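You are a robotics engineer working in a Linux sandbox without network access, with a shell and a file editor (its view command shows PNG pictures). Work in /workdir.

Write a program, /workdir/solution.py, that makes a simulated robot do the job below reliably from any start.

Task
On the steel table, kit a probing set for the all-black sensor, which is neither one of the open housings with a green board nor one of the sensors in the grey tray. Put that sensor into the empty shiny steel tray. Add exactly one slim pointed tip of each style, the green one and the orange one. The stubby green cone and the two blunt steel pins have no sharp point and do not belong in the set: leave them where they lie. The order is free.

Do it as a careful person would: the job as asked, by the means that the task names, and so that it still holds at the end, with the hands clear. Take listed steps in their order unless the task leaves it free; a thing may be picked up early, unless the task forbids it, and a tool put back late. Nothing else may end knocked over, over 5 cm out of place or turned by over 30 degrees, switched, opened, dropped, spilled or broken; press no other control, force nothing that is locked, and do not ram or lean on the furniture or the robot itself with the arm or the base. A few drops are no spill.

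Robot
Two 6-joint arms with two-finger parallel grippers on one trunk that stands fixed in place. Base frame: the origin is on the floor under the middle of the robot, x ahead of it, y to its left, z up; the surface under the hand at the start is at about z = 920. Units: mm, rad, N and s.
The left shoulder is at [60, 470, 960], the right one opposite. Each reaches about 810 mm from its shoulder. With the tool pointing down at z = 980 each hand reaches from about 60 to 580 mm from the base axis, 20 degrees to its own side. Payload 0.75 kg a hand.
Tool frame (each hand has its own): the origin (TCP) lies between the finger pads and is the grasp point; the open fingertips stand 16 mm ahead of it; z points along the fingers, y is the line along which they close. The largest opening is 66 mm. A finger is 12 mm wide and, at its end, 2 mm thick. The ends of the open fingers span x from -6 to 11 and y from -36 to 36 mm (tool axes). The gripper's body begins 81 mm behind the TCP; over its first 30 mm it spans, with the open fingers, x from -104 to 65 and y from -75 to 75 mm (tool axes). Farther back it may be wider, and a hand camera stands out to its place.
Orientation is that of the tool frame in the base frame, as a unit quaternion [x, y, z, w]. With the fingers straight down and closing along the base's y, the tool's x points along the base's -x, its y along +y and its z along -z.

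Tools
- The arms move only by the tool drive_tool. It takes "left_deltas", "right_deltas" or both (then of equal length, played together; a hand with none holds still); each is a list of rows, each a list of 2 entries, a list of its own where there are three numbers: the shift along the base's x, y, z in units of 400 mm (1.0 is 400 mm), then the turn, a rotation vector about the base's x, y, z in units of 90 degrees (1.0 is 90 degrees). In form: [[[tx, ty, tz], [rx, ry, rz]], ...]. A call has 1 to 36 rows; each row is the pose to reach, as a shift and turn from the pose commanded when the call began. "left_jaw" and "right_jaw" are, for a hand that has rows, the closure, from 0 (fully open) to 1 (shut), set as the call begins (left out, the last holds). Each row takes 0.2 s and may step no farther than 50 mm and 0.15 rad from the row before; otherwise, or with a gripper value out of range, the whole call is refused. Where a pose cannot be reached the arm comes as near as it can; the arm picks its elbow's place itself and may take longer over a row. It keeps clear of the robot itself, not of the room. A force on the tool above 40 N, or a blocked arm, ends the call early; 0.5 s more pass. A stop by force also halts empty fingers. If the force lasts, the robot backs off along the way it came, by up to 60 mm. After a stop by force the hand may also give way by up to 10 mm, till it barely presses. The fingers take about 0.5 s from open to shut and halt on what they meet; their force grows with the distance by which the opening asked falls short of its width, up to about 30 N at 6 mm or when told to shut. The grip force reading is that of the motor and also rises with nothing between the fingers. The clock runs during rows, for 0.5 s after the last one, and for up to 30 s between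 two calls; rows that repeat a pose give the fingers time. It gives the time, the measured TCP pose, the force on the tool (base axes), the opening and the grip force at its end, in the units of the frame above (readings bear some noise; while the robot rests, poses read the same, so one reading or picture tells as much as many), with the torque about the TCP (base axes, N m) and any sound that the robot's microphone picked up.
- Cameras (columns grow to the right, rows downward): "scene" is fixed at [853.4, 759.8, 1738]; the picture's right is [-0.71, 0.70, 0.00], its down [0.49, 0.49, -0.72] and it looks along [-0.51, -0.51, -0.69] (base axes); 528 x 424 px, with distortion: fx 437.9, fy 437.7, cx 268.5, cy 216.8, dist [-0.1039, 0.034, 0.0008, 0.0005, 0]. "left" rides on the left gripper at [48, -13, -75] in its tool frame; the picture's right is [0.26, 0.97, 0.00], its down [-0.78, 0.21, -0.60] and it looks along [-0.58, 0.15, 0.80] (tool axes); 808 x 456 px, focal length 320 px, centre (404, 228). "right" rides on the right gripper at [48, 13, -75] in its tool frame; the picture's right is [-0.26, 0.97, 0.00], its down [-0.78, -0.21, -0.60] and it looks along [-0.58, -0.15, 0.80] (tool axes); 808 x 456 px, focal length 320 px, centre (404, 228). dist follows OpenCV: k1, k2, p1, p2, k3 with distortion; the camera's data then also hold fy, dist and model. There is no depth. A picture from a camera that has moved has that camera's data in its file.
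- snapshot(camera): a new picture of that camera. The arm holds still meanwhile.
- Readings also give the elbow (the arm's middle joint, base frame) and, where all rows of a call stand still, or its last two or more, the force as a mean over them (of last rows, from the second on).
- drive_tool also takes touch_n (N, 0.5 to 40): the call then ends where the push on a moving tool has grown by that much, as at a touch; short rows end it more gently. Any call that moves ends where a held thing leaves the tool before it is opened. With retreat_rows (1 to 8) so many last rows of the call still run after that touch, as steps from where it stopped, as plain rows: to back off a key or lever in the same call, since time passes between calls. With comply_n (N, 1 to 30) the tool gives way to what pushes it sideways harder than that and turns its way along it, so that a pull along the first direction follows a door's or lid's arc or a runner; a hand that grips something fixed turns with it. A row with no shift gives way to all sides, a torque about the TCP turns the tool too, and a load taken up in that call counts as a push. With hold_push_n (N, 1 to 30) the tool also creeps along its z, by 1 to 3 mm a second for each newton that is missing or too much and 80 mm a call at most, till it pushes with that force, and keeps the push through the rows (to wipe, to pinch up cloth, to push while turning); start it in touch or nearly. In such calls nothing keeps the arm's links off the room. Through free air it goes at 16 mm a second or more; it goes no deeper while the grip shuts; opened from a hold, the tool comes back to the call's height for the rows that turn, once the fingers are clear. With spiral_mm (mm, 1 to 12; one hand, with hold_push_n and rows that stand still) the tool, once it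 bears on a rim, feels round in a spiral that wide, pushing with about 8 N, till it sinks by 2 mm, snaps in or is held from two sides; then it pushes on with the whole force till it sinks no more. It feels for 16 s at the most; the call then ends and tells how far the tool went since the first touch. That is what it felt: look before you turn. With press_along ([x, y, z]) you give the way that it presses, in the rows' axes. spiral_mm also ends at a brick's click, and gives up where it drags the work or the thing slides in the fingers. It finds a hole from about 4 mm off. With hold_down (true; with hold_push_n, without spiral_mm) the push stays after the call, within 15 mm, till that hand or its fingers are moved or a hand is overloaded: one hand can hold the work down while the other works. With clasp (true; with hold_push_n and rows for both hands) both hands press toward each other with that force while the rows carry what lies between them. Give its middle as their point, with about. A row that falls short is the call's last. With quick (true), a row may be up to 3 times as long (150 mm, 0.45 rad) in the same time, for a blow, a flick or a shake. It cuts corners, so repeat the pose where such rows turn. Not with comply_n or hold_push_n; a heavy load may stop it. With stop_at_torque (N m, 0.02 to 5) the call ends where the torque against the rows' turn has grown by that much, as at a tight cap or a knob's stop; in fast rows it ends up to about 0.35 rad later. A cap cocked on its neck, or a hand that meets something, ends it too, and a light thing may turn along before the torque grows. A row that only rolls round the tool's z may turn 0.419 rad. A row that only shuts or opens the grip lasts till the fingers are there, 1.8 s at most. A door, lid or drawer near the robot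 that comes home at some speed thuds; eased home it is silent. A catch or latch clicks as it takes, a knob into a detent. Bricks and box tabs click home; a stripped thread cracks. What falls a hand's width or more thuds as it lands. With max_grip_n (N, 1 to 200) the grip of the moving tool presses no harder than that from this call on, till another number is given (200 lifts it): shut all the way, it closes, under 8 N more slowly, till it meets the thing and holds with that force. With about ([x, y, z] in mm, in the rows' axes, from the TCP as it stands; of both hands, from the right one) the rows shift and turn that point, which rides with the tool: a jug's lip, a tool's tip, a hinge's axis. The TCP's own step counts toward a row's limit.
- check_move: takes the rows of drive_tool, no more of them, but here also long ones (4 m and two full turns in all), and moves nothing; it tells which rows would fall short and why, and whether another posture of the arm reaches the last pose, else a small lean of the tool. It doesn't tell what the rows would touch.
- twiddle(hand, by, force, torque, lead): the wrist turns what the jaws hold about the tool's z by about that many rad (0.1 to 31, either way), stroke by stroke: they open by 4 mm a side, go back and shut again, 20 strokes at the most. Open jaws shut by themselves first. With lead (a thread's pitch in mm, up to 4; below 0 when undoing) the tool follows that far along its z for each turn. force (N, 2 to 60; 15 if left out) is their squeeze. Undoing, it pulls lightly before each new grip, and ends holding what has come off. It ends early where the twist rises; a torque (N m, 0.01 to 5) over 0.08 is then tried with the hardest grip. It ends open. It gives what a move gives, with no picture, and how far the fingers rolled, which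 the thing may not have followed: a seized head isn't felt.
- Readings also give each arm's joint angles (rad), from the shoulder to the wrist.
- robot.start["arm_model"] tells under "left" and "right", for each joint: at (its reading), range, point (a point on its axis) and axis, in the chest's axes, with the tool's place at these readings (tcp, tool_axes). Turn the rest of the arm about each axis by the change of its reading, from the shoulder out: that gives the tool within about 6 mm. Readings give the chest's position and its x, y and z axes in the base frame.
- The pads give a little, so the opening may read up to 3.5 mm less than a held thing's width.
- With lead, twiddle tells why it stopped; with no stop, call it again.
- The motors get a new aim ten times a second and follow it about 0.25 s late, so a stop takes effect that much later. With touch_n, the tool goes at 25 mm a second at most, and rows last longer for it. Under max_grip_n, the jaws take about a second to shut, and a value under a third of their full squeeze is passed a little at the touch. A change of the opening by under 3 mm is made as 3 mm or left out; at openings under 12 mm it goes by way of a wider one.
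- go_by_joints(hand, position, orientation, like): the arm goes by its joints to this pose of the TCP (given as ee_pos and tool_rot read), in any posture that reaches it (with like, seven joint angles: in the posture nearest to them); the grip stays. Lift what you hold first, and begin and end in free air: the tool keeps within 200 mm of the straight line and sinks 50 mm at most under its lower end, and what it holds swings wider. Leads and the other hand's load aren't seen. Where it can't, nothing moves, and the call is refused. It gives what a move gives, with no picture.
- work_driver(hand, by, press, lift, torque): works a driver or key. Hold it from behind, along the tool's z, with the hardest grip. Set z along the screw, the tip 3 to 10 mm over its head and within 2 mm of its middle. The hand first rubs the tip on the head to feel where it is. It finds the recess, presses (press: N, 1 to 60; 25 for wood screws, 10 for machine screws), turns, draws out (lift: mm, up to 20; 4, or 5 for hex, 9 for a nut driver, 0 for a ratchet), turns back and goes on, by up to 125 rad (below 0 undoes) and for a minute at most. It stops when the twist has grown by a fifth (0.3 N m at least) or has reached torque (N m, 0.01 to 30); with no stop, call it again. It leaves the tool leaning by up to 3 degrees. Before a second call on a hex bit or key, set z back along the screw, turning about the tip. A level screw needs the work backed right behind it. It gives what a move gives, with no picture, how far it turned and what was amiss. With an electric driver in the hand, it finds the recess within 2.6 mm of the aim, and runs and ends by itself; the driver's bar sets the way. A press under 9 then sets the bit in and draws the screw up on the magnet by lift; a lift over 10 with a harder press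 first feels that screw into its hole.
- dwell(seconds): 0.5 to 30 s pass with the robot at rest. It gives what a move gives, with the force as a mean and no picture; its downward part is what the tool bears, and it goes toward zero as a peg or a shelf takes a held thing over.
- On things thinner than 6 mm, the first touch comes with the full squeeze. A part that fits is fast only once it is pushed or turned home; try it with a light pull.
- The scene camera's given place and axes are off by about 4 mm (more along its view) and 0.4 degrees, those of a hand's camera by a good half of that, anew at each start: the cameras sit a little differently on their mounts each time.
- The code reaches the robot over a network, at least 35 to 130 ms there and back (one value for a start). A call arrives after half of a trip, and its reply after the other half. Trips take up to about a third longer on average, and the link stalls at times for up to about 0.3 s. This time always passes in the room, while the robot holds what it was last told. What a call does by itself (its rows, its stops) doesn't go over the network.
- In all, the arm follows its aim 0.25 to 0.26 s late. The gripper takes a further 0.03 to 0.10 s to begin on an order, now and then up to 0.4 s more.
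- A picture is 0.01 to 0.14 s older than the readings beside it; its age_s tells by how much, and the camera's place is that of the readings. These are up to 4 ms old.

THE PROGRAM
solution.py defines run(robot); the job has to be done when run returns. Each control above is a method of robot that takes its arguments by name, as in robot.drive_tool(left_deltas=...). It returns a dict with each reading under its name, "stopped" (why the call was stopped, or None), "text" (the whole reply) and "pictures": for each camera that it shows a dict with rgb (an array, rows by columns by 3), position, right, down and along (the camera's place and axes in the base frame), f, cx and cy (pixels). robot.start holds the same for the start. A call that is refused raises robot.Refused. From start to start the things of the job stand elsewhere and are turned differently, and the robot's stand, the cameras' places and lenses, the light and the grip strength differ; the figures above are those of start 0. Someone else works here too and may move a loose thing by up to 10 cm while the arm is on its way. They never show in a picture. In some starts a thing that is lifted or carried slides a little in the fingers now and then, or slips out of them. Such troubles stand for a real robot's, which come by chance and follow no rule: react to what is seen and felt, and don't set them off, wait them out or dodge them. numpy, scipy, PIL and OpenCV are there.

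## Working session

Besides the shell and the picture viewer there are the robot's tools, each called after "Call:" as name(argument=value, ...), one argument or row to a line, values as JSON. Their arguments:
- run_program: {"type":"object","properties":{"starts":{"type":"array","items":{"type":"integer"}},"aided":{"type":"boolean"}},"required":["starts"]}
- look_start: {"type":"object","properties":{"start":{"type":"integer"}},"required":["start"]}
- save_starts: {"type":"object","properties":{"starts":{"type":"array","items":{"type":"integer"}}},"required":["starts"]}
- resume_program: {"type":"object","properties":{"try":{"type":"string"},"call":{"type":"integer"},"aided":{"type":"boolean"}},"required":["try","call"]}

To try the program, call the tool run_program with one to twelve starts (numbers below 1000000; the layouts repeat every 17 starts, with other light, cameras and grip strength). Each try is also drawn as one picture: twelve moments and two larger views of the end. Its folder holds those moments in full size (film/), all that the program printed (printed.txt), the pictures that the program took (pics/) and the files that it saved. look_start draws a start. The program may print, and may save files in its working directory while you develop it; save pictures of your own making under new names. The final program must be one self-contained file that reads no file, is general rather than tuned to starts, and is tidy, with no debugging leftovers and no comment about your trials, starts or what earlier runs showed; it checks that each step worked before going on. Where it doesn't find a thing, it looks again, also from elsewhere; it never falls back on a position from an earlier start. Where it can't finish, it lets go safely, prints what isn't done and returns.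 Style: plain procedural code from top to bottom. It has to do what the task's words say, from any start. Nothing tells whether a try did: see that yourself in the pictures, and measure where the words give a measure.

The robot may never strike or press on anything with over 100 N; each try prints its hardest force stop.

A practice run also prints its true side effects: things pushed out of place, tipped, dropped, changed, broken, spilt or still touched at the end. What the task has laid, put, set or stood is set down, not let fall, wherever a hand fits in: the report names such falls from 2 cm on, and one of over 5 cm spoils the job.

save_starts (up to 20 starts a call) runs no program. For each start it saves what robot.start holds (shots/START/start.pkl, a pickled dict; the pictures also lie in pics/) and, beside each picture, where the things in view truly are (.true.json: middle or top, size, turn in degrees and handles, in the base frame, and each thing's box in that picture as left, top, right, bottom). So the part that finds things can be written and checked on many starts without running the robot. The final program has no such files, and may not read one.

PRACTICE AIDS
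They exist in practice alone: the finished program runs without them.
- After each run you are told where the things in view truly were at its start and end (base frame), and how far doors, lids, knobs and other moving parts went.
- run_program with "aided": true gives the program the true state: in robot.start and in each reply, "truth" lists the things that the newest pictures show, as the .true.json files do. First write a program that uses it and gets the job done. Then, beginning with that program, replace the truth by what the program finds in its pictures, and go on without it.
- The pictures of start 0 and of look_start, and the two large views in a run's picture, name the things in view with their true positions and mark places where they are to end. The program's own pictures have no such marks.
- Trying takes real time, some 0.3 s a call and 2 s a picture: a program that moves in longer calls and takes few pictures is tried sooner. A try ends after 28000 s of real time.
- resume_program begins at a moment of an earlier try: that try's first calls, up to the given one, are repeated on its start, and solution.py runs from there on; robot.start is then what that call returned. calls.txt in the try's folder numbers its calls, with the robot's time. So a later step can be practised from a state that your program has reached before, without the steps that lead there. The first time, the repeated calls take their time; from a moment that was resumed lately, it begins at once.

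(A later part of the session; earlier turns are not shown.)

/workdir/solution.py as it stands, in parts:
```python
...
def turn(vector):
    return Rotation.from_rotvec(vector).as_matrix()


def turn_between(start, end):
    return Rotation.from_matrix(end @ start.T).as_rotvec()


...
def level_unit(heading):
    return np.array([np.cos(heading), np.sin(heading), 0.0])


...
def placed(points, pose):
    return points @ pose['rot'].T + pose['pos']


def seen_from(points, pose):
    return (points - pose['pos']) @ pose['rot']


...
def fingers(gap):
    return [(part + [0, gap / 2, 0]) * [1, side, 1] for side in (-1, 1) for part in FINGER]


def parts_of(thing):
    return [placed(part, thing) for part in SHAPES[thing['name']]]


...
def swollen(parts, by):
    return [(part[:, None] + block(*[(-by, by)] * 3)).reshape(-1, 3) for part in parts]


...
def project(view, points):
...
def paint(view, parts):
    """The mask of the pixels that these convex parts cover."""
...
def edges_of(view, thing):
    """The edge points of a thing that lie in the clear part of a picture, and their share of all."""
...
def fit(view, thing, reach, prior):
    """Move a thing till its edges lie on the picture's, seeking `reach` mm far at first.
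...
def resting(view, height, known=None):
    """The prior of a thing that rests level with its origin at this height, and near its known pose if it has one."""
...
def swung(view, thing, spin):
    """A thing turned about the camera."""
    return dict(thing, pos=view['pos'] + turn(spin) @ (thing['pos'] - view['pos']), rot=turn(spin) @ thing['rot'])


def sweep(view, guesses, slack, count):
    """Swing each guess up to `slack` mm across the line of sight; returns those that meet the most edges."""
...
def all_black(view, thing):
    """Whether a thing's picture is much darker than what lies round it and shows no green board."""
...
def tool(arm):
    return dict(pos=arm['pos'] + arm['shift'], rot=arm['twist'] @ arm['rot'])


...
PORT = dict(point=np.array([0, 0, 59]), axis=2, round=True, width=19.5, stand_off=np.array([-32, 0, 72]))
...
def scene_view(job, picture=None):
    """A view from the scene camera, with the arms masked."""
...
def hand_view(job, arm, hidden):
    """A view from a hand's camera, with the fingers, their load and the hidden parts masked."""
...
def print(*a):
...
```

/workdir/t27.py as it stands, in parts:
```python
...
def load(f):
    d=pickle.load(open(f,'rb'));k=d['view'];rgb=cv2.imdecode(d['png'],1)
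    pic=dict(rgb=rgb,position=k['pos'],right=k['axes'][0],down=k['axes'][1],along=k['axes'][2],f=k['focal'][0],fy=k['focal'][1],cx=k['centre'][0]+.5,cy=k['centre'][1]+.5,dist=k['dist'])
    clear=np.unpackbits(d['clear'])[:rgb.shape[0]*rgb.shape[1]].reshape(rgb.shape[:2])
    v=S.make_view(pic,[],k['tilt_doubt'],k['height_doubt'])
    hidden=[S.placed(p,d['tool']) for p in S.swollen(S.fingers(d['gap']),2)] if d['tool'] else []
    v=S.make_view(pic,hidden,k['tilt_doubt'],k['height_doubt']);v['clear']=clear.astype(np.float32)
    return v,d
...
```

```bash
cd /workdir && awk '/=== kit sensor 1/{f=1} f' runs/023_start58/log.txt | grep -v 'force\|twist' | cut -c1-150 | head -90; grep -h 'gripped sensor' runs/023*/log.txt
cat > t38.py <<'E'
import glob,pickle,sys,numpy as np,cv2
import solution as S
def load_of(arm):
    p=S.tool(arm);h=arm['holds'];return dict(h,pos=S.placed(h['pos'],p),rot=p['rot']@h['rot'])
ims=[]
for f in sorted(glob.glob('runs/023*/shot*_above.pkl')):
    d=pickle.load(open(f,'rb'));arm=d['arms'][d['hand']];v=S.scene_view(d,d['pics']['scene']);L=load_of(arm)
    u=S.project(v,d['things']['tray']['pos']+[0,0,90]).round().astype(int)
    im=cv2.resize(v['rgb'][u[1]-70:u[1]+70,u[0]-75:u[0]+75,::-1],None,fx=3,fy=3,interpolation=cv2.INTER_CUBIC)
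    for p in S.project(v,S.edges_of(v,L)[0])[::2]: cv2.circle(im,tuple(((p-u+[75,70]+.5)*3).round().astype(int)),1,(255,200,0),-1)
    cv2.putText(im,f[14:16],(5,22),0,.7,(0,255,255),2);ims.append(im)
cv2.imwrite('z.png',np.vstack([np.hstack(ims[i:i+4]) for i in range(0,12,4)]))
E
python t38.py
```

```text
=== kit sensor 1
   move r 4 [ 344. -129. 1070.] miss [-0.9 -1.5 -0.9] [ 0.   0.3 -0.3] stretch 537.0 gap 65.7
   move r 14 [ 330. -470. 1110.] miss [-1.2  1.1 -0.5] [-0.1  0.1 -0.1] stretch 442.0 gap 65.7
   move l 18 [ 326.   -1. 1080.] miss [0.5 0.1 1. ] [ 0.2  0.2 -0. ] stretch 566.0 gap 66.0
  look 18 t=95 left tray: [399.9 -77.3 921.6] yaw 1 tilt 2.8 score 0.70 share 0.68 moved [-0.9 14.9  1.6]
   move l 9 [ 423.  162. 1090.] miss [-0.5  1.7 -1. ] [ 0.1 -0.1 -0. ] stretch 560.0 gap 66.0
  look 19 t=98 left sensor: [476.5 124.4 911.4] yaw -89 tilt 0.2 score 0.74 share 1.00 moved [ 5.6 -8.7 -8.6]
  grasp [476. 125. 987.] lean 33.0 cost 0.0 [ 0  0 59] 2
   move l 12 [ 425.  168. 1035.] miss [-1.4 -0.   2.5] [-0.3 -0.2  0. ] stretch 439.0 gap 66.0
  look 20 t=104 left sensor: [471.7 123.2 920.8] yaw -89 tilt 1.4 score 0.70 share 0.87 moved [-5.4 -0.8  0.8]
   move l 8 [469. 127. 987.] miss [-1.   0.6  0.2] [0.4 0.2 0.2] stretch 463.0 gap 42.9
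  look 21 t=108 left sensor: [467.8 126.  920.4] yaw -89 tilt 0.4 score 0.66 share 0.49 moved [-2.8  0.1  0.4]
  off at grasp [ 1.2 -1.3 -1. ] True
  gripped sensor 17.7 [ 5.1 -0.7  6.9]
STOP left stopped in row 8 (left hand): the held thing left the tool; the commanded pose is now the measured one | sensor [463.8, 136.7, 1065.1] [-9.0
SLIPPED sensor [ 465.  129. 1068.]
  let go 0.0 [ 465.  129. 1068.]
   move l 5 [ 466.  128. 1113.] miss [-1.   0.6 -4.6] [ 0.6  0.5 -0.2] stretch 527.0 gap 30.0
   move l 9 [ 422.  154. 1090.] miss [ 0.8 -1.2 -1.7] [ 0.2  0.  -0.1] stretch 561.0 gap 66.0
  look 22 t=123 left sensor: [450.8 130.2 918.7] yaw -85 tilt 0.8 score 0.77 share 1.00 moved [-13.6   0.6  -1.3]
=== kit sensor 2
   move l 9 [ 326.   -1. 1080.] miss [2.3 0.1 1.4] [-0.2 -0.5 -0.1] stretch 563.0 gap 66.0
  look 23 t=127 left tray: [398.5 -90.3 927.5] yaw 1 tilt 0.9 score 0.68 share 0.68 moved [-2.3  2.   7.5]
   move l 8 [ 408.  154. 1090.] miss [ 1.5 -0.4  1.7] [ 0.   0.2 -0.1] stretch 561.0 gap 66.0
  look 24 t=130 left sensor: [453.7 125.4 911.8] yaw -85 tilt 0.5 score 0.78 share 1.00 moved [ 3.6 -2.6 -8.2]
  grasp [453. 125. 987.] lean 33.0 cost 0.0 [ 0  0 59] 2
   move l 13 [ 402.  168. 1035.] miss [ 2.9 -0.5  3.5] [-0.5 -0.5  0.1] stretch 424.0 gap 66.0
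  look 25 t=136 left sensor: [449.7 123.5 920.7] yaw -85 tilt 1.5 score 0.71 share 0.86 moved [-4.9 -0.7  0.7]
   move l 8 [447. 128. 987.] miss [-1.2  2.2 -0.4] [-0.1  0.   0.2] stretch 447.0 gap 42.9
  look 26 t=140 left sensor: [445.7 126.5 920.5] yaw -84 tilt 0.5 score 0.68 share 0.50 moved [-2.9  0.1  0.5]
  off at grasp [ 0.1 -2.6 -1. ] True
  gripped sensor 17.4 [ 4.5 -2.4  6. ]
STOP left stopped in row 7 (left hand): the held thing left the tool; the commanded pose is now the measured one | sensor [447.0, 136.4, 1061.7] [-5.4
SLIPPED sensor [ 448.  129. 1065.]
  let go 0.0 [ 448.  129. 1065.]
   move l 5 [ 448.  129. 1110.] miss [-0.1 -0.7 -1.7] [ 0.   0.1 -0.4] stretch 511.0 gap 30.0
   move l 9 [ 406.  154. 1090.] miss [ 1.2 -1.6 -2.9] [-0.1  0.1 -0.1] stretch 550.0 gap 66.0
  look 27 t=156 left sensor: [442.6 135.6 918.3] yaw -81 tilt 0.8 score 0.76 share 1.00 moved [-5.4  7.  -1.7]
=== kit sensor 3
   move l 8 [ 326.   -1. 1080.] miss [ 0.3  0.5 -1.8] [ 0.3 -0.1  0.1] stretch 562.0 gap 66.0
  look 28 t=159 left tray: [398.9 -91.4 927. ] yaw 1 tilt 0.7 score 0.71 share 0.66 moved [-1.9  0.9  7. ]
   move l 8 [ 400.  159. 1090.] miss [ 0.7 -0.1 -1.4] [ 0.  -0.1 -0.2] stretch 551.0 gap 66.0
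  look 29 t=162 left sensor: [444.8 131.9 912.3] yaw -81 tilt 0.8 score 0.77 share 1.00 moved [ 2.9 -1.3 -7.7]
  grasp [445. 132. 987.] lean 33.0 cost 0.0 [ 0  0 59] 2
   move l 12 [ 394.  174. 1035.] miss [0.4 1.  0.3] [ 0.1 -0.1  0.4] stretch 415.0 gap 66.0
  look 30 t=168 left sensor: [441.1 129.8 922.2] yaw -81 tilt 1.3 score 0.71 share 0.90 moved [-5.5 -0.7  2.2]
   move l 8 [438. 133. 987.] miss [ 0.5  0.9 -0.1] [0.1 0.3 0.1] stretch 438.0 gap 42.9
  look 31 t=172 left sensor: [436.7 132.2 919.9] yaw -80 tilt 0.6 score 0.68 share 0.49 moved [-3.2  0.1 -0.1]
  off at grasp [ 2.4 -2.4 -1.5] True
  gripped sensor 17.4 [ 6.8 -2.2  6.2]
   move l 7 [ 440.  133. 1069.] miss [-0.5  0.8 -0.5] [ 0. -0.  0.] stretch 480.0 gap 17.1
STOP left stopped in row 9 (left hand): the held thing left the tool; the commanded pose is now the measured one | sensor [317.1, 38.3, 1069.0] [5.3, 
SLIPPED sensor [ 319.   31. 1071.]
  let go 0.0 [ 319.   31. 1071.]
   move l 5 [ 319.   31. 1116.] miss [-1.3  0.4 -3. ] [0.1 0.3 0.1] stretch 485.0 gap 30.0
   move l 11 [ 291.   63. 1090.] miss [-1.2 -1.3  1.6] [ 0.1 -0.1 -0.4] stretch 550.0 gap 66.0
  look 32 t=189 left sensor: [288.5  70.8 920.2] yaw -103 tilt 1.0 score 0.79 share 0.61 moved [-33.6  45.4   0.2]
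=== kit sensor 4
   move l 6 [ 326.   -1. 1080.] miss [-1.4 -0.2  1.6] [ 0.1  0.2 -0.3] stretch 560.0 gap 66.0
  look 33 t=203 left tray: [397.9 -89.7 923. ] yaw 1 tilt 1.7 score 0.71 share 0.68 moved [-2.9  2.6  3. ]
   move l 7 [ 255.  109. 1090.] miss [ 0.7 -2.6  0.7] [-0.   0.1  0. ] stretch 514.0 gap 66.0
  look 34 t=205 left sensor: [292.5  66.4 912.9] yaw -104 tilt 0.4 score 0.75 share 1.00 moved [ 6.9 -4.2 -7.1]
  grasp [292.  67. 987.] lean 33.0 cost 0.0 [ 0  0 59] 2
   move l 12 [ 258.  124. 1035.] miss [-0.   1.2  0.8] [-0.2  0.2  0.3] stretch 378.0 gap 66.0
  look 35 t=210 left sensor: [287.4  65.4 920.5] yaw -103 tilt 1.3 score 0.70 share 0.88 moved [-5.1  0.1  0.5]
   move l 8 [285.  69. 987.] miss [-1.8  1.9  0.5] [0.1 0.2 0.1] stretch 397.0 gap 42.9
  look 36 t=214 left sensor: [283.7  69.2 920.1] yaw -103 tilt 0.8 score 0.69 share 0.50 moved [-2.4  1.5  0.1]
  off at grasp [ 1.  -0.4 -0.2] True
  gripped sensor 17.4 [ 5.5 -0.3  7.5]
   move l 7 [ 284.   70. 1070.] miss [-0.7  0.9 -0.8] [ 0.1 -0.1  0. ] stretch 442.0 gap 17.4
   move l 4 [ 318.   30. 1071.] miss [-2.   0.2 -0.4] [0.2 0.5 0.2] stretch 457.0 gap 17.1
  look 37 t=219 left tray: [396.7 -95.4 919. ] yaw 1 tilt 0.3 score 0.63 share 0.31 moved [-4.1 -3.1 -1. ]
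  place [27. 18. 75.] lean 37.0 tilt 5.0 cost 2.5
   move l 12 [ 428.  -74. 1071.] miss [ 0.8 -0.5  0.2] [ 0.2  0.2 -0. ] stretch 579.0 gap 17.1
  look 38 t=223 left tray: NONE 0.27/0.43/0.00 0.26/0.38/0.00 0.24/0.39/0.00
   move l 12 [ 309.   42. 1081.] miss [ 0.6 -0.3  0.5] [-0.4  0.3  0.1] stretch 450.0 gap 17.1
  look 39 t=226 left tray: [401.1 -92.8 919.9] yaw 1 tilt 0.2 score 0.58 share 0.29 moved [ 0.3 -0.5 -0.1]
  place [27. 18. 75.] lean 37.0 tilt 5.0 cost 2.5
   move l 12 [ 428.  -74. 1071.] miss [-0.3  1.   1.4] [-0.3  0.3  0. ] stretch 579.0 gap 17.1
  look 40 t=230 left tray: NONE 0.28/0.35/0.00 0.27/0.43/0.00 0.26/0.40/0.00
   move l 9 [428. -74. 992.] miss [-0.1 -0.9  3.3] [-0.2 -0.5  0. ] stretch 567.0 gap 17.1
   move l 3 [428. -74. 988.] miss [ 1.1 -1.5  5. ] [-0.7 -0.6 -0. ] stretch 566.0 gap 17.1
  set down at [ 1.1 -1.5 -2. ] 7 17.1
  let go 17.1 [429. -75. 993.]
   move l 5 [ 428.  -75. 1038.] miss [ 0.9 -0.6  0.4] [0.1 0.1 0.2] stretch 579.0 gap 30.0
   move l 7 [ 361.    4. 1090.] miss [ 0.1 -3.7  2.3] [-0.9 -0.4 -0.2] stretch 559.0 gap 66.0
  look 41 t=242 left sensor: [430.8 -79.1 923.3] yaw -112 tilt 0.5 score 0.71 share 1.00 moved [ 0.   1.9 -0.7]
=== check
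   move l 18 [ 330.  470. 1110.] miss [-0.5 -2.2 -2.3] [ 0.1  0.3 -0.1] stretch 429.0 gap 66.0
   move r 15 [ 387. -111. 1090.] miss [ 1.   1.2 -4.2] [-0.8  0.7  0.2] stretch 560.0 gap 65.7
  gripped sensor 17.6 [3.4 1.  7.5]
  gripped sensor 17.4 [5.2 2.3 5.6]
  gripped sensor 17.2 [ 3.3  0.3 13.4]
  gripped sensor 17.7 [ 5.1 -0.7  6.9]
  gripped sensor 17.4 [ 4.5 -2.4  6. ]
  gripped sensor 17.4 [ 6.8 -2.2  6.2]
  gripped sensor 17.4 [ 5.5 -0.3  7.5]
  gripped sensor 17.7 [ 3.2 -0.5  9.9]
  gripped sensor 17.3 [ 3.4  0.9 10. ]
  gripped sensor 17.3 [ 5.6 -1.  12.7]
  gripped sensor 17.7 [-0.1  0.3  5.7]
  gripped sensor 17.2 [ 5.6 -2.   6.7]
  gripped sensor 17.7 [3.3 2.2 7.9]
  gripped sensor 17.0 [ 4.8 -0.6  6.6]
  gripped sensor 16.7 [ 3.9 -2.1  4.2]
```

View /workdir/z.png

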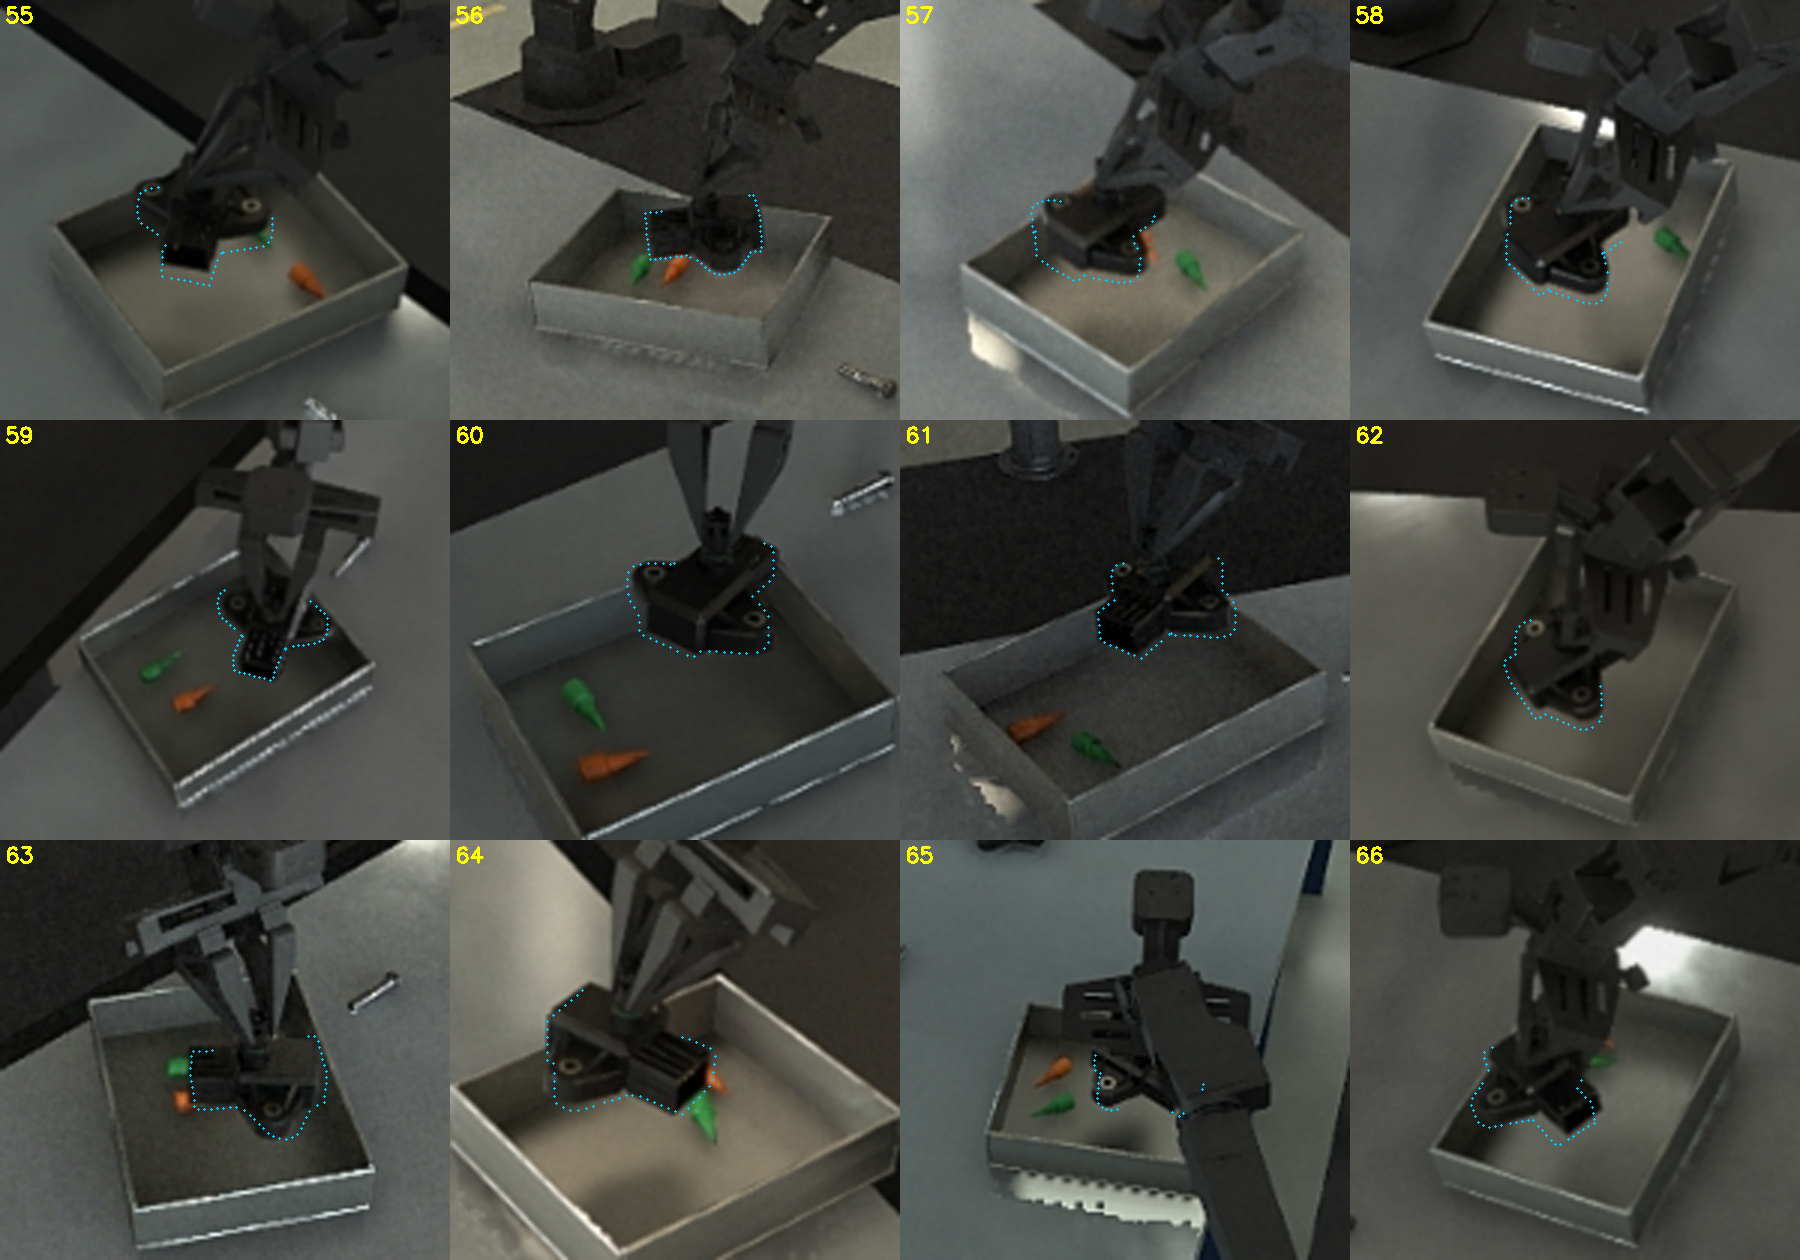

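```bash
cd /workdir && cat > t39.py <<'E'
import glob,pickle,sys,time,numpy as np,cv2
import solution as S
T={55:(415,66,382,70,-12),56:(430,161,413,116,-68),57:(455,-60,420,-61,-169),58:(426,-75,398,-86,1),59:(441,69,400,41,-109),60:(481,-28,490,-64,86),61:(352,8,371,-14,-68),62:(465,50,428,41,163),63:(477,30,442,31,-28),64:(421,105,383,106,-171),65:(365,-109,391,-121,6),66:(506,42,458,52,0)}
def load_of(arm):
    p=S.tool(arm);h=arm['holds'];r=p['rot']@h['rot'];return dict(h,pos=S.placed(h['pos'],p),rot=r,up=r[2])
def track(view,thing,slack):
    gs=S.sweep(view,[thing],slack,2)+[thing]
    return [S.fit(view,g,7,S.resting(view,thing['pos'][2],thing)) for g in gs]
rng=np.random.default_rng(0);off=float(sys.argv[2]) if len(sys.argv)>2 else 0
E=[]
for f in sorted(glob.glob(f'runs/023*/shot*_{sys.argv[1]}.pkl')):
    d=pickle.load(open(f,'rb'));arm=d['arms'][d['hand']];arm['shift']=arm['shift']+off*S.level_unit(rng.uniform(0,7));L=load_of(arm);tray=d['things']['tray']
    t0=time.time();v=S.scene_view(d,d['pics']['scene'])
    ms=track(v,L,40);m=max(ms,key=lambda m:m['score'])
    v2=S.scene_view(d,d['pics']['scene']);v2['clear']=v2['clear']*(1-S.paint(v2,S.swollen(S.parts_of(m),6)))
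    ts=track(v2,tray,40);t=max(ts,key=lambda m:m['score'])
    x,y,tx,ty,a=T[int(f[14:16])];rot=S.turn(S.UP*np.radians(a))
    if rot[:,0]@tray['rot'][:,0]<0: rot=S.turn(S.UP*np.pi)@rot
    q=S.seen_from(np.array([x,y,920.]),dict(pos=np.array([tx,ty,920.]),rot=rot))
    e0=(S.seen_from(L['pos'],tray)-q)[:2];e1=(S.seen_from(m['pos'],t)-q)[:2];E.append([e0,e1])
    print(f[14:16],'sensor %.2f/%.2f'%(m['score'],m['share']),m['share']>0 and S.all_black(v,m),round(m.get('darker',0),2),[round(float(k['score']),2) for k in ms],'tray %.2f/%.2f'%(t['score'],t['share']),(t['pos']-tray['pos'])[:2].round(),'belief',e0.round(),'scene',e1.round(),'z',L['pos'][2].round(),round(time.time()-t0,2))
print(np.sqrt((np.array(E)**2).sum(2).mean(0)))
E
python t39.py above; python t39.py above 22; python t39.py down
```

```text
55 sensor 0.74/0.63 True 1.33 [0.74, 0.32, 0.74] tray 0.55/0.72 [-0.  1.] belief [ 4. -4.] scene [10.  8.] z 1001.0 0.16
56 sensor 0.74/0.59 True 0.98 [0.74, 0.33, 0.74] tray 0.49/0.85 [0. 1.] belief [0. 9.] scene [-0. 13.] z 996.0 0.17
57 sensor 0.71/0.55 True 1.08 [0.71, 0.3, 0.71] tray 0.56/0.72 [-7.  3.] belief [-5.  2.] scene [-11.  -2.] z 999.0 0.17
58 sensor 0.66/0.58 True 1.18 [0.66, 0.3, 0.66] tray 0.62/0.68 [ 1. -2.] belief [ 3. -2.] scene [-5. -5.] z 1005.0 0.17
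59 sensor 0.71/0.68 True 0.96 [0.71, 0.38, 0.71] tray 0.64/0.76 [-1.  1.] belief [-4. 15.] scene [-0. 15.] z 996.0 0.15
60 sensor 0.70/0.74 True 1.15 [0.7, 0.3, 0.7] tray 0.64/0.80 [ 0. -2.] belief [-5.  4.] scene [2. 3.] z 1003.0 0.17
61 sensor 0.62/0.68 True 0.93 [0.62, 0.37, 0.62] tray 0.54/0.79 [-4.  4.] belief [ 8. -2.] scene [2. 1.] z 1002.0 0.17
62 sensor 0.53/0.51 True 0.91 [0.53, 0.28, 0.53] tray 0.59/0.67 [-2.  2.] belief [4. 7.] scene [ 8. 10.] z 1002.0 0.16
63 sensor 0.65/0.70 True 0.85 [0.65, 0.33, 0.65] tray 0.62/0.74 [-6.  3.] belief [-1.  0.] scene [-4.  4.] z 1000.0 0.17
64 sensor 0.74/0.67 True 1.24 [0.74, 0.42, 0.74] tray 0.61/0.82 [-1.  1.] belief [-11.  -3.] scene [-10.  -7.] z 999.0 0.17
65 sensor 0.74/0.25 True 0.82 [0.74, 0.25, 0.74] tray 0.42/0.74 [9. 0.] belief [1. 5.] scene [-3.  4.] z 997.0 0.17
66 sensor 0.71/0.62 True 1.3 [0.71, 0.16, 0.71] tray 0.59/0.64 [-2. -0.] belief [-2.  1.] scene [-8.  2.] z 1000.0 0.17
[ 7.71 10.08]
55 sensor 0.73/0.61 True 1.4 [0.73, 0.29, 0.73] tray 0.55/0.75 [-1.  1.] belief [ 5. 18.] scene [10.  8.] z 1001.0 0.27
56 sensor 0.77/0.60 True 0.97 [0.77, 0.35, 0.77] tray 0.49/0.85 [-0.  1.] belief [22.  7.] scene [ 0. 13.] z 996.0 0.29
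57 sensor 0.68/0.41 True 1.05 [0.68, 0.28, 0.19] tray 0.56/0.71 [-7.  3.] belief [17.  4.] scene [-11.  -1.] z 999.0 0.25
58 sensor 0.64/0.48 True 1.08 [0.64, 0.25, 0.64] tray 0.63/0.62 [ 1. -2.] belief [25.  0.] scene [-5. -5.] z 1005.0 0.16
59 sensor 0.73/0.52 True 0.89 [0.73, 0.41, 0.73] tray 0.65/0.75 [-1.  1.] belief [-9. -6.] scene [-0. 15.] z 996.0 0.16
60 sensor 0.70/0.67 True 1.06 [0.7, 0.2, 0.7] tray 0.64/0.80 [ 0. -2.] belief [ -1. -17.] scene [2. 3.] z 1003.0 0.18
61 sensor 0.63/0.70 True 0.91 [0.63, 0.34, 0.62] tray 0.54/0.79 [-4.  4.] belief [-7. 15.] scene [2. 1.] z 1002.0 0.18
62 sensor 0.76/0.30 True 0.97 [0.76, 0.31, 0.35] tray 0.59/0.69 [-2.  2.] belief [-10.  24.] scene [7. 9.] z 1002.0 0.17
63 sensor 0.57/0.70 True 0.79 [0.57, 0.46, 0.32] tray 0.60/0.77 [-6.  3.] belief [ 8. 20.] scene [-4.  3.] z 1000.0 0.17
64 sensor 0.71/0.62 True 1.22 [0.71, 0.44, 0.71] tray 0.61/0.81 [-1.  1.] belief [11. -2.] scene [-10.  -7.] z 999.0 0.17
65 sensor 0.60/0.53 True 0.85 [0.6, 0.23, 0.6] tray 0.41/0.76 [9. 0.] belief [18. -9.] scene [-2.  3.] z 997.0 0.18
66 sensor 0.67/0.35 True 1.28 [0.67, 0.26, 0.24] tray 0.59/0.66 [-2. -0.] belief [20.  1.] scene [-7.  2.] z 1000.0 0.17
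[19.62  9.59]
55 sensor 0.64/0.61 True 1.39 [0.64, 0.32, 0.64] tray 0.57/0.69 [-1.  0.] belief [ 1. -4.] scene [5. 5.] z 922.0 0.29
56 sensor 0.42/0.50 True 1.43 [0.42, 0.26, 0.31] tray 0.48/0.73 [1. 2.] belief [-2.  3.] scene [-20.  48.] z 924.0 0.28
57 sensor 0.65/0.55 True 1.38 [0.65, 0.36, 0.65] tray 0.54/0.65 [-6.  4.] belief [-1. -1.] scene [-12.  -8.] z 922.0 0.3
58 sensor 0.76/0.53 True 1.42 [0.76, 0.35, 0.76] tray 0.65/0.55 [ 2. -2.] belief [2. 0.] scene [-6. -1.] z 925.0 0.26
59 sensor 0.68/0.67 True 1.34 [0.68, 0.42, 0.68] tray 0.63/0.75 [-0. -0.] belief [-5.  7.] scene [-1.  4.] z 928.0 0.15
60 sensor 0.70/0.73 True 0.83 [0.7, 0.42, 0.7] tray 0.64/0.83 [ 0. -2.] belief [-4.  4.] scene [3. 3.] z 927.0 0.17
61 sensor 0.74/0.69 True 1.08 [0.74, 0.3, 0.74] tray 0.55/0.80 [-3.  3.] belief [ 4. -1.] scene [1. 2.] z 926.0 0.17
62 sensor 0.78/0.53 True 1.22 [0.78, 0.23, 0.78] tray 0.61/0.47 [-2.  5.] belief [ 2. -5.] scene [4. 3.] z 926.0 0.16
63 sensor 0.61/0.68 True 1.08 [0.6, 0.42, 0.61] tray 0.59/0.69 [-5.  3.] belief [ 4. -1.] scene [5. 0.] z 929.0 0.16
64 sensor 0.55/0.69 True 1.35 [0.55, 0.3, 0.55] tray 0.61/0.67 [1. 2.] belief [-7. -6.] scene [-8. -6.] z 919.0 0.17
65 sensor 0.71/0.23 True 0.99 [0.71, 0.39, 0.7] tray 0.49/0.62 [ 9. -6.] belief [0. 3.] scene [-1.  6.] z 928.0 0.16
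66 sensor 0.48/0.59 True 1.47 [0.47, 0.48, 0.48] tray 0.57/0.62 [-0.  1.] belief [-1.  0.] scene [-6.  1.] z 926.0 0.16
[ 4.85 16.35]
```

```bash
cd /workdir && cat > t40.py <<'E'
import glob,pickle,sys,time,numpy as np,cv2
import solution as S
from t27 import load
def load_of(p,h): r=p['rot']@h['rot'];return dict(h,pos=S.placed(h['pos'],p),rot=r)
def near(known,doubts):
    return lambda th:(np.diag(1/np.array(doubts)),np.r_[known['pos']-th['pos'],S.turn_between(th['rot'],known['rot'])]/doubts)
def test(tag,v,p,h):
    t0=time.time();L=load_of(p,h);pivot=dict(pos=S.placed(S.PORT['point'],L))
    gs=[S.swung(pivot,L,p['rot'][:,1]*a) for a in np.arange(-.6,.61,.15)]
    ms=[S.fit(v,g,4,near(g,[5,5,5,.1,.1,.1])) for g in gs];m=max(ms,key=lambda m:m['score']*min(1,.5+m['share']))
    print(tag,' '.join('%.2f'%k['score'] for k in ms),'| best %.2f/%.2f'%(m['score'],m['share']),'turn',np.degrees(S.turn_between(L['rot'],m['rot'])@p['rot']).round(),'slide',((S.placed(S.PORT['point'],m)-pivot['pos'])@p['rot']).round(),'base',(m['pos']-L['pos']).round(),'tilt %.0f'%np.degrees(np.arccos(m['rot'][2,2])),round(time.time()-t0,1))
    im=v['rgb'][...,::-1].copy()
    for th,c in ((L,(255,200,0)),(m,(0,255,0))):
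        for u in S.project(v,S.edges_of(v,th)[0]): cv2.circle(im,tuple(u.round().astype(int)),2,c,-1)
    cv2.putText(im,tag,(8,440),0,.8,(0,255,255),2);return cv2.resize(im,None,fx=.6,fy=.6,interpolation=cv2.INTER_AREA)
ims=[]
for n in (9,10,11,12,13,14,15,16,17,23,24,26,27,28,29,30):
    v,d=load(f'runs/replay/look{n:02d}.pkl')
    v['clear']=np.float32(1-cv2.dilate(S.paint(v,[S.placed(q,d['tool']) for q in S.swollen(S.fingers(d['gap']),2)]),np.ones((7,7))));v['clear'][:3]=0
    im=test(f'r{n:02d}',v,d['tool'],d['holds'])
    if n in (12,15,26,30): ims.append(im)
class R:
    def snapshot(s,camera): return dict(pictures=d['pics'])
for f in sorted(glob.glob('runs/023*/shot*.pkl')):
    d=pickle.load(open(f,'rb'));arm=d['arms'][d['hand']]
    im=test(f[14:16]+f[22:24],S.hand_view(dict(robot=R()),dict(arm,holds=None),[]),S.tool(arm),arm['holds'])
    if 'down' in f: ims.append(im)
cv2.imwrite('z.png',np.vstack([np.hstack(ims[i:i+4]) for i in range(0,16,4)]))
E
python t40.py
```

```text
r09 0.26 0.32 0.31 0.64 0.70 0.62 0.34 0.34 0.24 | best 0.70/0.34 turn [3. 1. 3.] slide [-0. -0. -2.] base [-2.  1.  1.] tilt 6 0.2
r10 0.23 0.30 0.30 0.61 0.67 0.62 0.43 0.43 0.39 | best 0.67/0.35 turn [ 1. -0.  4.] slide [ 2. -2. -0.] base [-1. -0. -1.] tilt 6 0.2
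r11 0.27 0.32 0.29 0.66 0.68 0.59 0.33 0.31 0.24 | best 0.68/0.34 turn [2. 0. 5.] slide [ 2. -2. -0.] base [-2.  1. -1.] tilt 8 0.2
r12 0.21 0.32 0.30 0.55 0.61 0.62 0.47 0.42 0.39 | best 0.62/0.38 turn [-1.  9.  6.] slide [-4. -4.  3.] base [-4.  1. -0.] tilt 4 0.2
r13 0.76 0.73 0.38 0.38 0.24 0.21 0.16 0.17 0.18 | best 0.76/0.61 turn [ -0. -38.   5.] slide [ 6. -4. -0.] base [ 27. -12.  13.] tilt 45 0.2
r14 0.75 0.72 0.70 0.36 0.31 0.23 0.17 0.20 0.28 | best 0.75/0.62 turn [ -2. -40.   5.] slide [ 7. -5. -0.] base [ 13. -27.  14.] tilt 47 0.2
r15 0.75 0.72 0.35 0.32 0.32 0.33 0.32 0.33 0.20 | best 0.75/0.61 turn [ -1. -40.   4.] slide [ 7. -4. -1.] base [ 28. -11.  14.] tilt 46 0.2
r16 0.57 0.70 0.47 0.31 0.30 0.25 0.20 0.16 0.18 | best 0.70/0.60 turn [  2. -26.   6.] slide [-0. -2.  1.] base [ -1. -26.   9.] tilt 33 0.1
r17 0.43 0.71 0.71 0.56 0.37 0.32 0.30 0.34 0.34 | best 0.71/0.58 turn [  3. -25.   6.] slide [ 1. -1. -0.] base [21. -9.  8.] tilt 31 0.1
r23 0.23 0.27 0.45 0.68 0.71 0.55 0.40 0.33 0.23 | best 0.71/0.35 turn [-0. -1.  0.] slide [ 2. -1.  0.] base [-0. -1. -1.] tilt 9 0.1
r24 0.25 0.27 0.46 0.69 0.71 0.70 0.55 0.37 0.34 | best 0.70/0.35 turn [1. 4. 0.] slide [-1. -1. -0.] base [-4. -1.  1.] tilt 7 0.1
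r26 0.22 0.28 0.24 0.47 0.62 0.64 0.48 0.43 0.38 | best 0.64/0.34 turn [1. 9. 4.] slide [-1. -2.  3.] base [-6.  2. -3.] tilt 3 0.1
r27 0.70 0.75 0.64 0.43 0.31 0.25 0.18 0.16 0.18 | best 0.75/0.60 turn [  5. -26.   1.] slide [1. 1. 1.] base [ 22. -11.   8.] tilt 34 0.1
r28 0.73 0.72 0.67 0.54 0.30 0.21 0.14 0.16 0.14 | best 0.73/0.58 turn [ -1. -37.   0.] slide [ 8. -3.  2.] base [ 22. -18.  12.] tilt 48 0.3
r29 0.75 0.74 0.71 0.43 0.38 0.31 0.27 0.21 0.28 | best 0.75/0.59 turn [ -3. -37.   1.] slide [ 7. -4.  2.] base [ 14. -26.  10.] tilt 45 0.2
r30 0.75 0.73 0.61 0.39 0.28 0.22 0.17 0.18 0.13 | best 0.75/0.60 turn [ -1. -39.   1.] slide [ 8. -3.  1.] base [ 26. -10.  14.] tilt 52 0.2
55_a 0.28 0.31 0.31 0.45 0.80 0.74 0.58 0.31 0.32 | best 0.80/0.38 turn [-4.  1. -3.] slide [-0. -1.  1.] base [-0. -0. -0.] tilt 1 0.2
55_d 0.29 0.32 0.28 0.38 0.34 0.44 0.44 0.37 0.36 | best 0.44/0.36 turn [-0.  9.  1.] slide [-2. -2.  2.] base [-5.  4.  0.] tilt 8 0.2
56_a 0.24 0.12 0.46 0.72 0.73 0.68 0.37 0.35 0.42 | best 0.72/0.34 turn [-1. -7.  1.] slide [ 3. -0. -2.] base [ 3. -2.  1.] tilt 7 0.2
56_d 0.28 0.23 0.33 0.61 0.62 0.51 0.43 0.34 0.37 | best 0.62/0.34 turn [ 1. -1. -0.] slide [0. 0. 0.] base [ 0. -1. -0.] tilt 2 0.2
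57_a 0.21 0.28 0.50 0.65 0.66 0.53 0.43 0.34 0.27 | best 0.66/0.35 turn [-0. -0.  2.] slide [-2. -2.  0.] base [ 0. -2.  1.] tilt 1 0.2
57_d 0.31 0.34 0.39 0.46 0.48 0.44 0.39 0.29 0.28 | best 0.48/0.36 turn [ 2. -1.  1.] slide [-0. -0. -2.] base [-1. -0.  2.] tilt 1 0.3
58_a 0.23 0.29 0.44 0.66 0.67 0.52 0.29 0.26 0.26 | best 0.66/0.36 turn [ 0. -5. -1.] slide [ 2. -1.  2.] base [ 0. -5. -2.] tilt 15 0.2
58_d 0.19 0.26 0.41 0.45 0.62 0.51 0.29 0.24 0.25 | best 0.62/0.34 turn [ 0. -0. -3.] slide [ 2. -0. -1.] base [-3.  1. -1.] tilt 6 0.3
59_a 0.16 0.18 0.29 0.49 0.65 0.63 0.40 0.40 0.45 | best 0.65/0.38 turn [ 2.  0. -0.] slide [-0.  5. -1.] base [3. 2. 1.] tilt 0 0.3
59_d 0.12 0.12 0.28 0.45 0.62 0.52 0.46 0.31 0.27 | best 0.62/0.38 turn [-1. -3. -1.] slide [ 2.  3. -2.] base [4. 1. 1.] tilt 4 0.3
60_a 0.25 0.34 0.35 0.57 0.54 0.42 0.40 0.41 0.42 | best 0.57/0.39 turn [ 1. -9. -2.] slide [ 6. -1.  1.] base [ 2. -6. -3.] tilt 14 0.3
60_d 0.23 0.26 0.27 0.56 0.59 0.59 0.36 0.33 0.29 | best 0.59/0.38 turn [-2.  5. -3.] slide [-2. -2.  2.] base [-3.  0. -1.] tilt 4 0.3
61_a 0.33 0.33 0.25 0.41 0.60 0.41 0.34 0.53 0.48 | best 0.60/0.39 turn [-0.  1. -1.] slide [-1. -2.  3.] base [-2. -3. -2.] tilt 1 0.2
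61_d 0.14 0.15 0.57 0.80 0.82 0.69 0.49 0.41 0.44 | best 0.80/0.40 turn [-6. -7. -2.] slide [ 3. -5. -3.] base [ 0. -3.  1.] tilt 8 0.1
62_a 0.23 0.43 0.39 0.52 0.61 0.36 0.32 0.26 0.32 | best 0.61/0.43 turn [ 3. -1.  3.] slide [1. 1. 1.] base [ 1.  0. -1.] tilt 1 0.1
62_d 0.30 0.46 0.48 0.60 0.62 0.41 0.36 0.28 0.25 | best 0.62/0.45 turn [-2. -2.  2.] slide [ 2. -5. -2.] base [-3.  1.  1.] tilt 4 0.1
63_a 0.21 0.27 0.27 0.61 0.58 0.58 0.43 0.41 0.36 | best 0.61/0.34 turn [ 2. -6.  3.] slide [3. 1. 1.] base [ 4.  0. -2.] tilt 10 0.1
63_d 0.30 0.28 0.32 0.58 0.58 0.42 0.32 0.30 0.30 | best 0.58/0.37 turn [ 2. -8.  3.] slide [ 3.  2. -0.] base [ 5.  1. -1.] tilt 8 0.1
64_a 0.27 0.26 0.44 0.59 0.58 0.52 0.45 0.44 0.37 | best 0.59/0.36 turn [ 2. -8.  1.] slide [ 4.  2. -2.] base [3. 1. 0.] tilt 8 0.1
64_d 0.28 0.27 0.30 0.54 0.60 0.60 0.54 0.36 0.28 | best 0.60/0.37 turn [-3. 10. -0.] slide [-2.  0.  4.] base [-6.  2. -1.] tilt 9 0.1
65_a 0.23 0.30 0.32 0.59 0.65 0.55 0.47 0.33 0.29 | best 0.65/0.34 turn [-0. -2.  2.] slide [ 1. -1.  3.] base [ 1. -2. -2.] tilt 7 0.1
65_d 0.21 0.30 0.48 0.74 0.74 0.67 0.52 0.30 0.22 | best 0.74/0.34 turn [ 3. -3. -0.] slide [ 2.  2. -2.] base [-1. -1.  1.] tilt 4 0.1
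66_a 0.23 0.24 0.26 0.61 0.65 0.64 0.39 0.26 0.30 | best 0.65/0.34 turn [-1.  1. -4.] slide [1. 0. 2.] base [-1. -0. -2.] tilt 1 0.1
66_d 0.31 0.27 0.35 0.35 0.43 0.45 0.33 0.31 0.28 | best 0.45/0.34 turn [-3.  8. -6.] slide [4. 2. 4.] base [-4.  8. -5.] tilt 7 0.1
```

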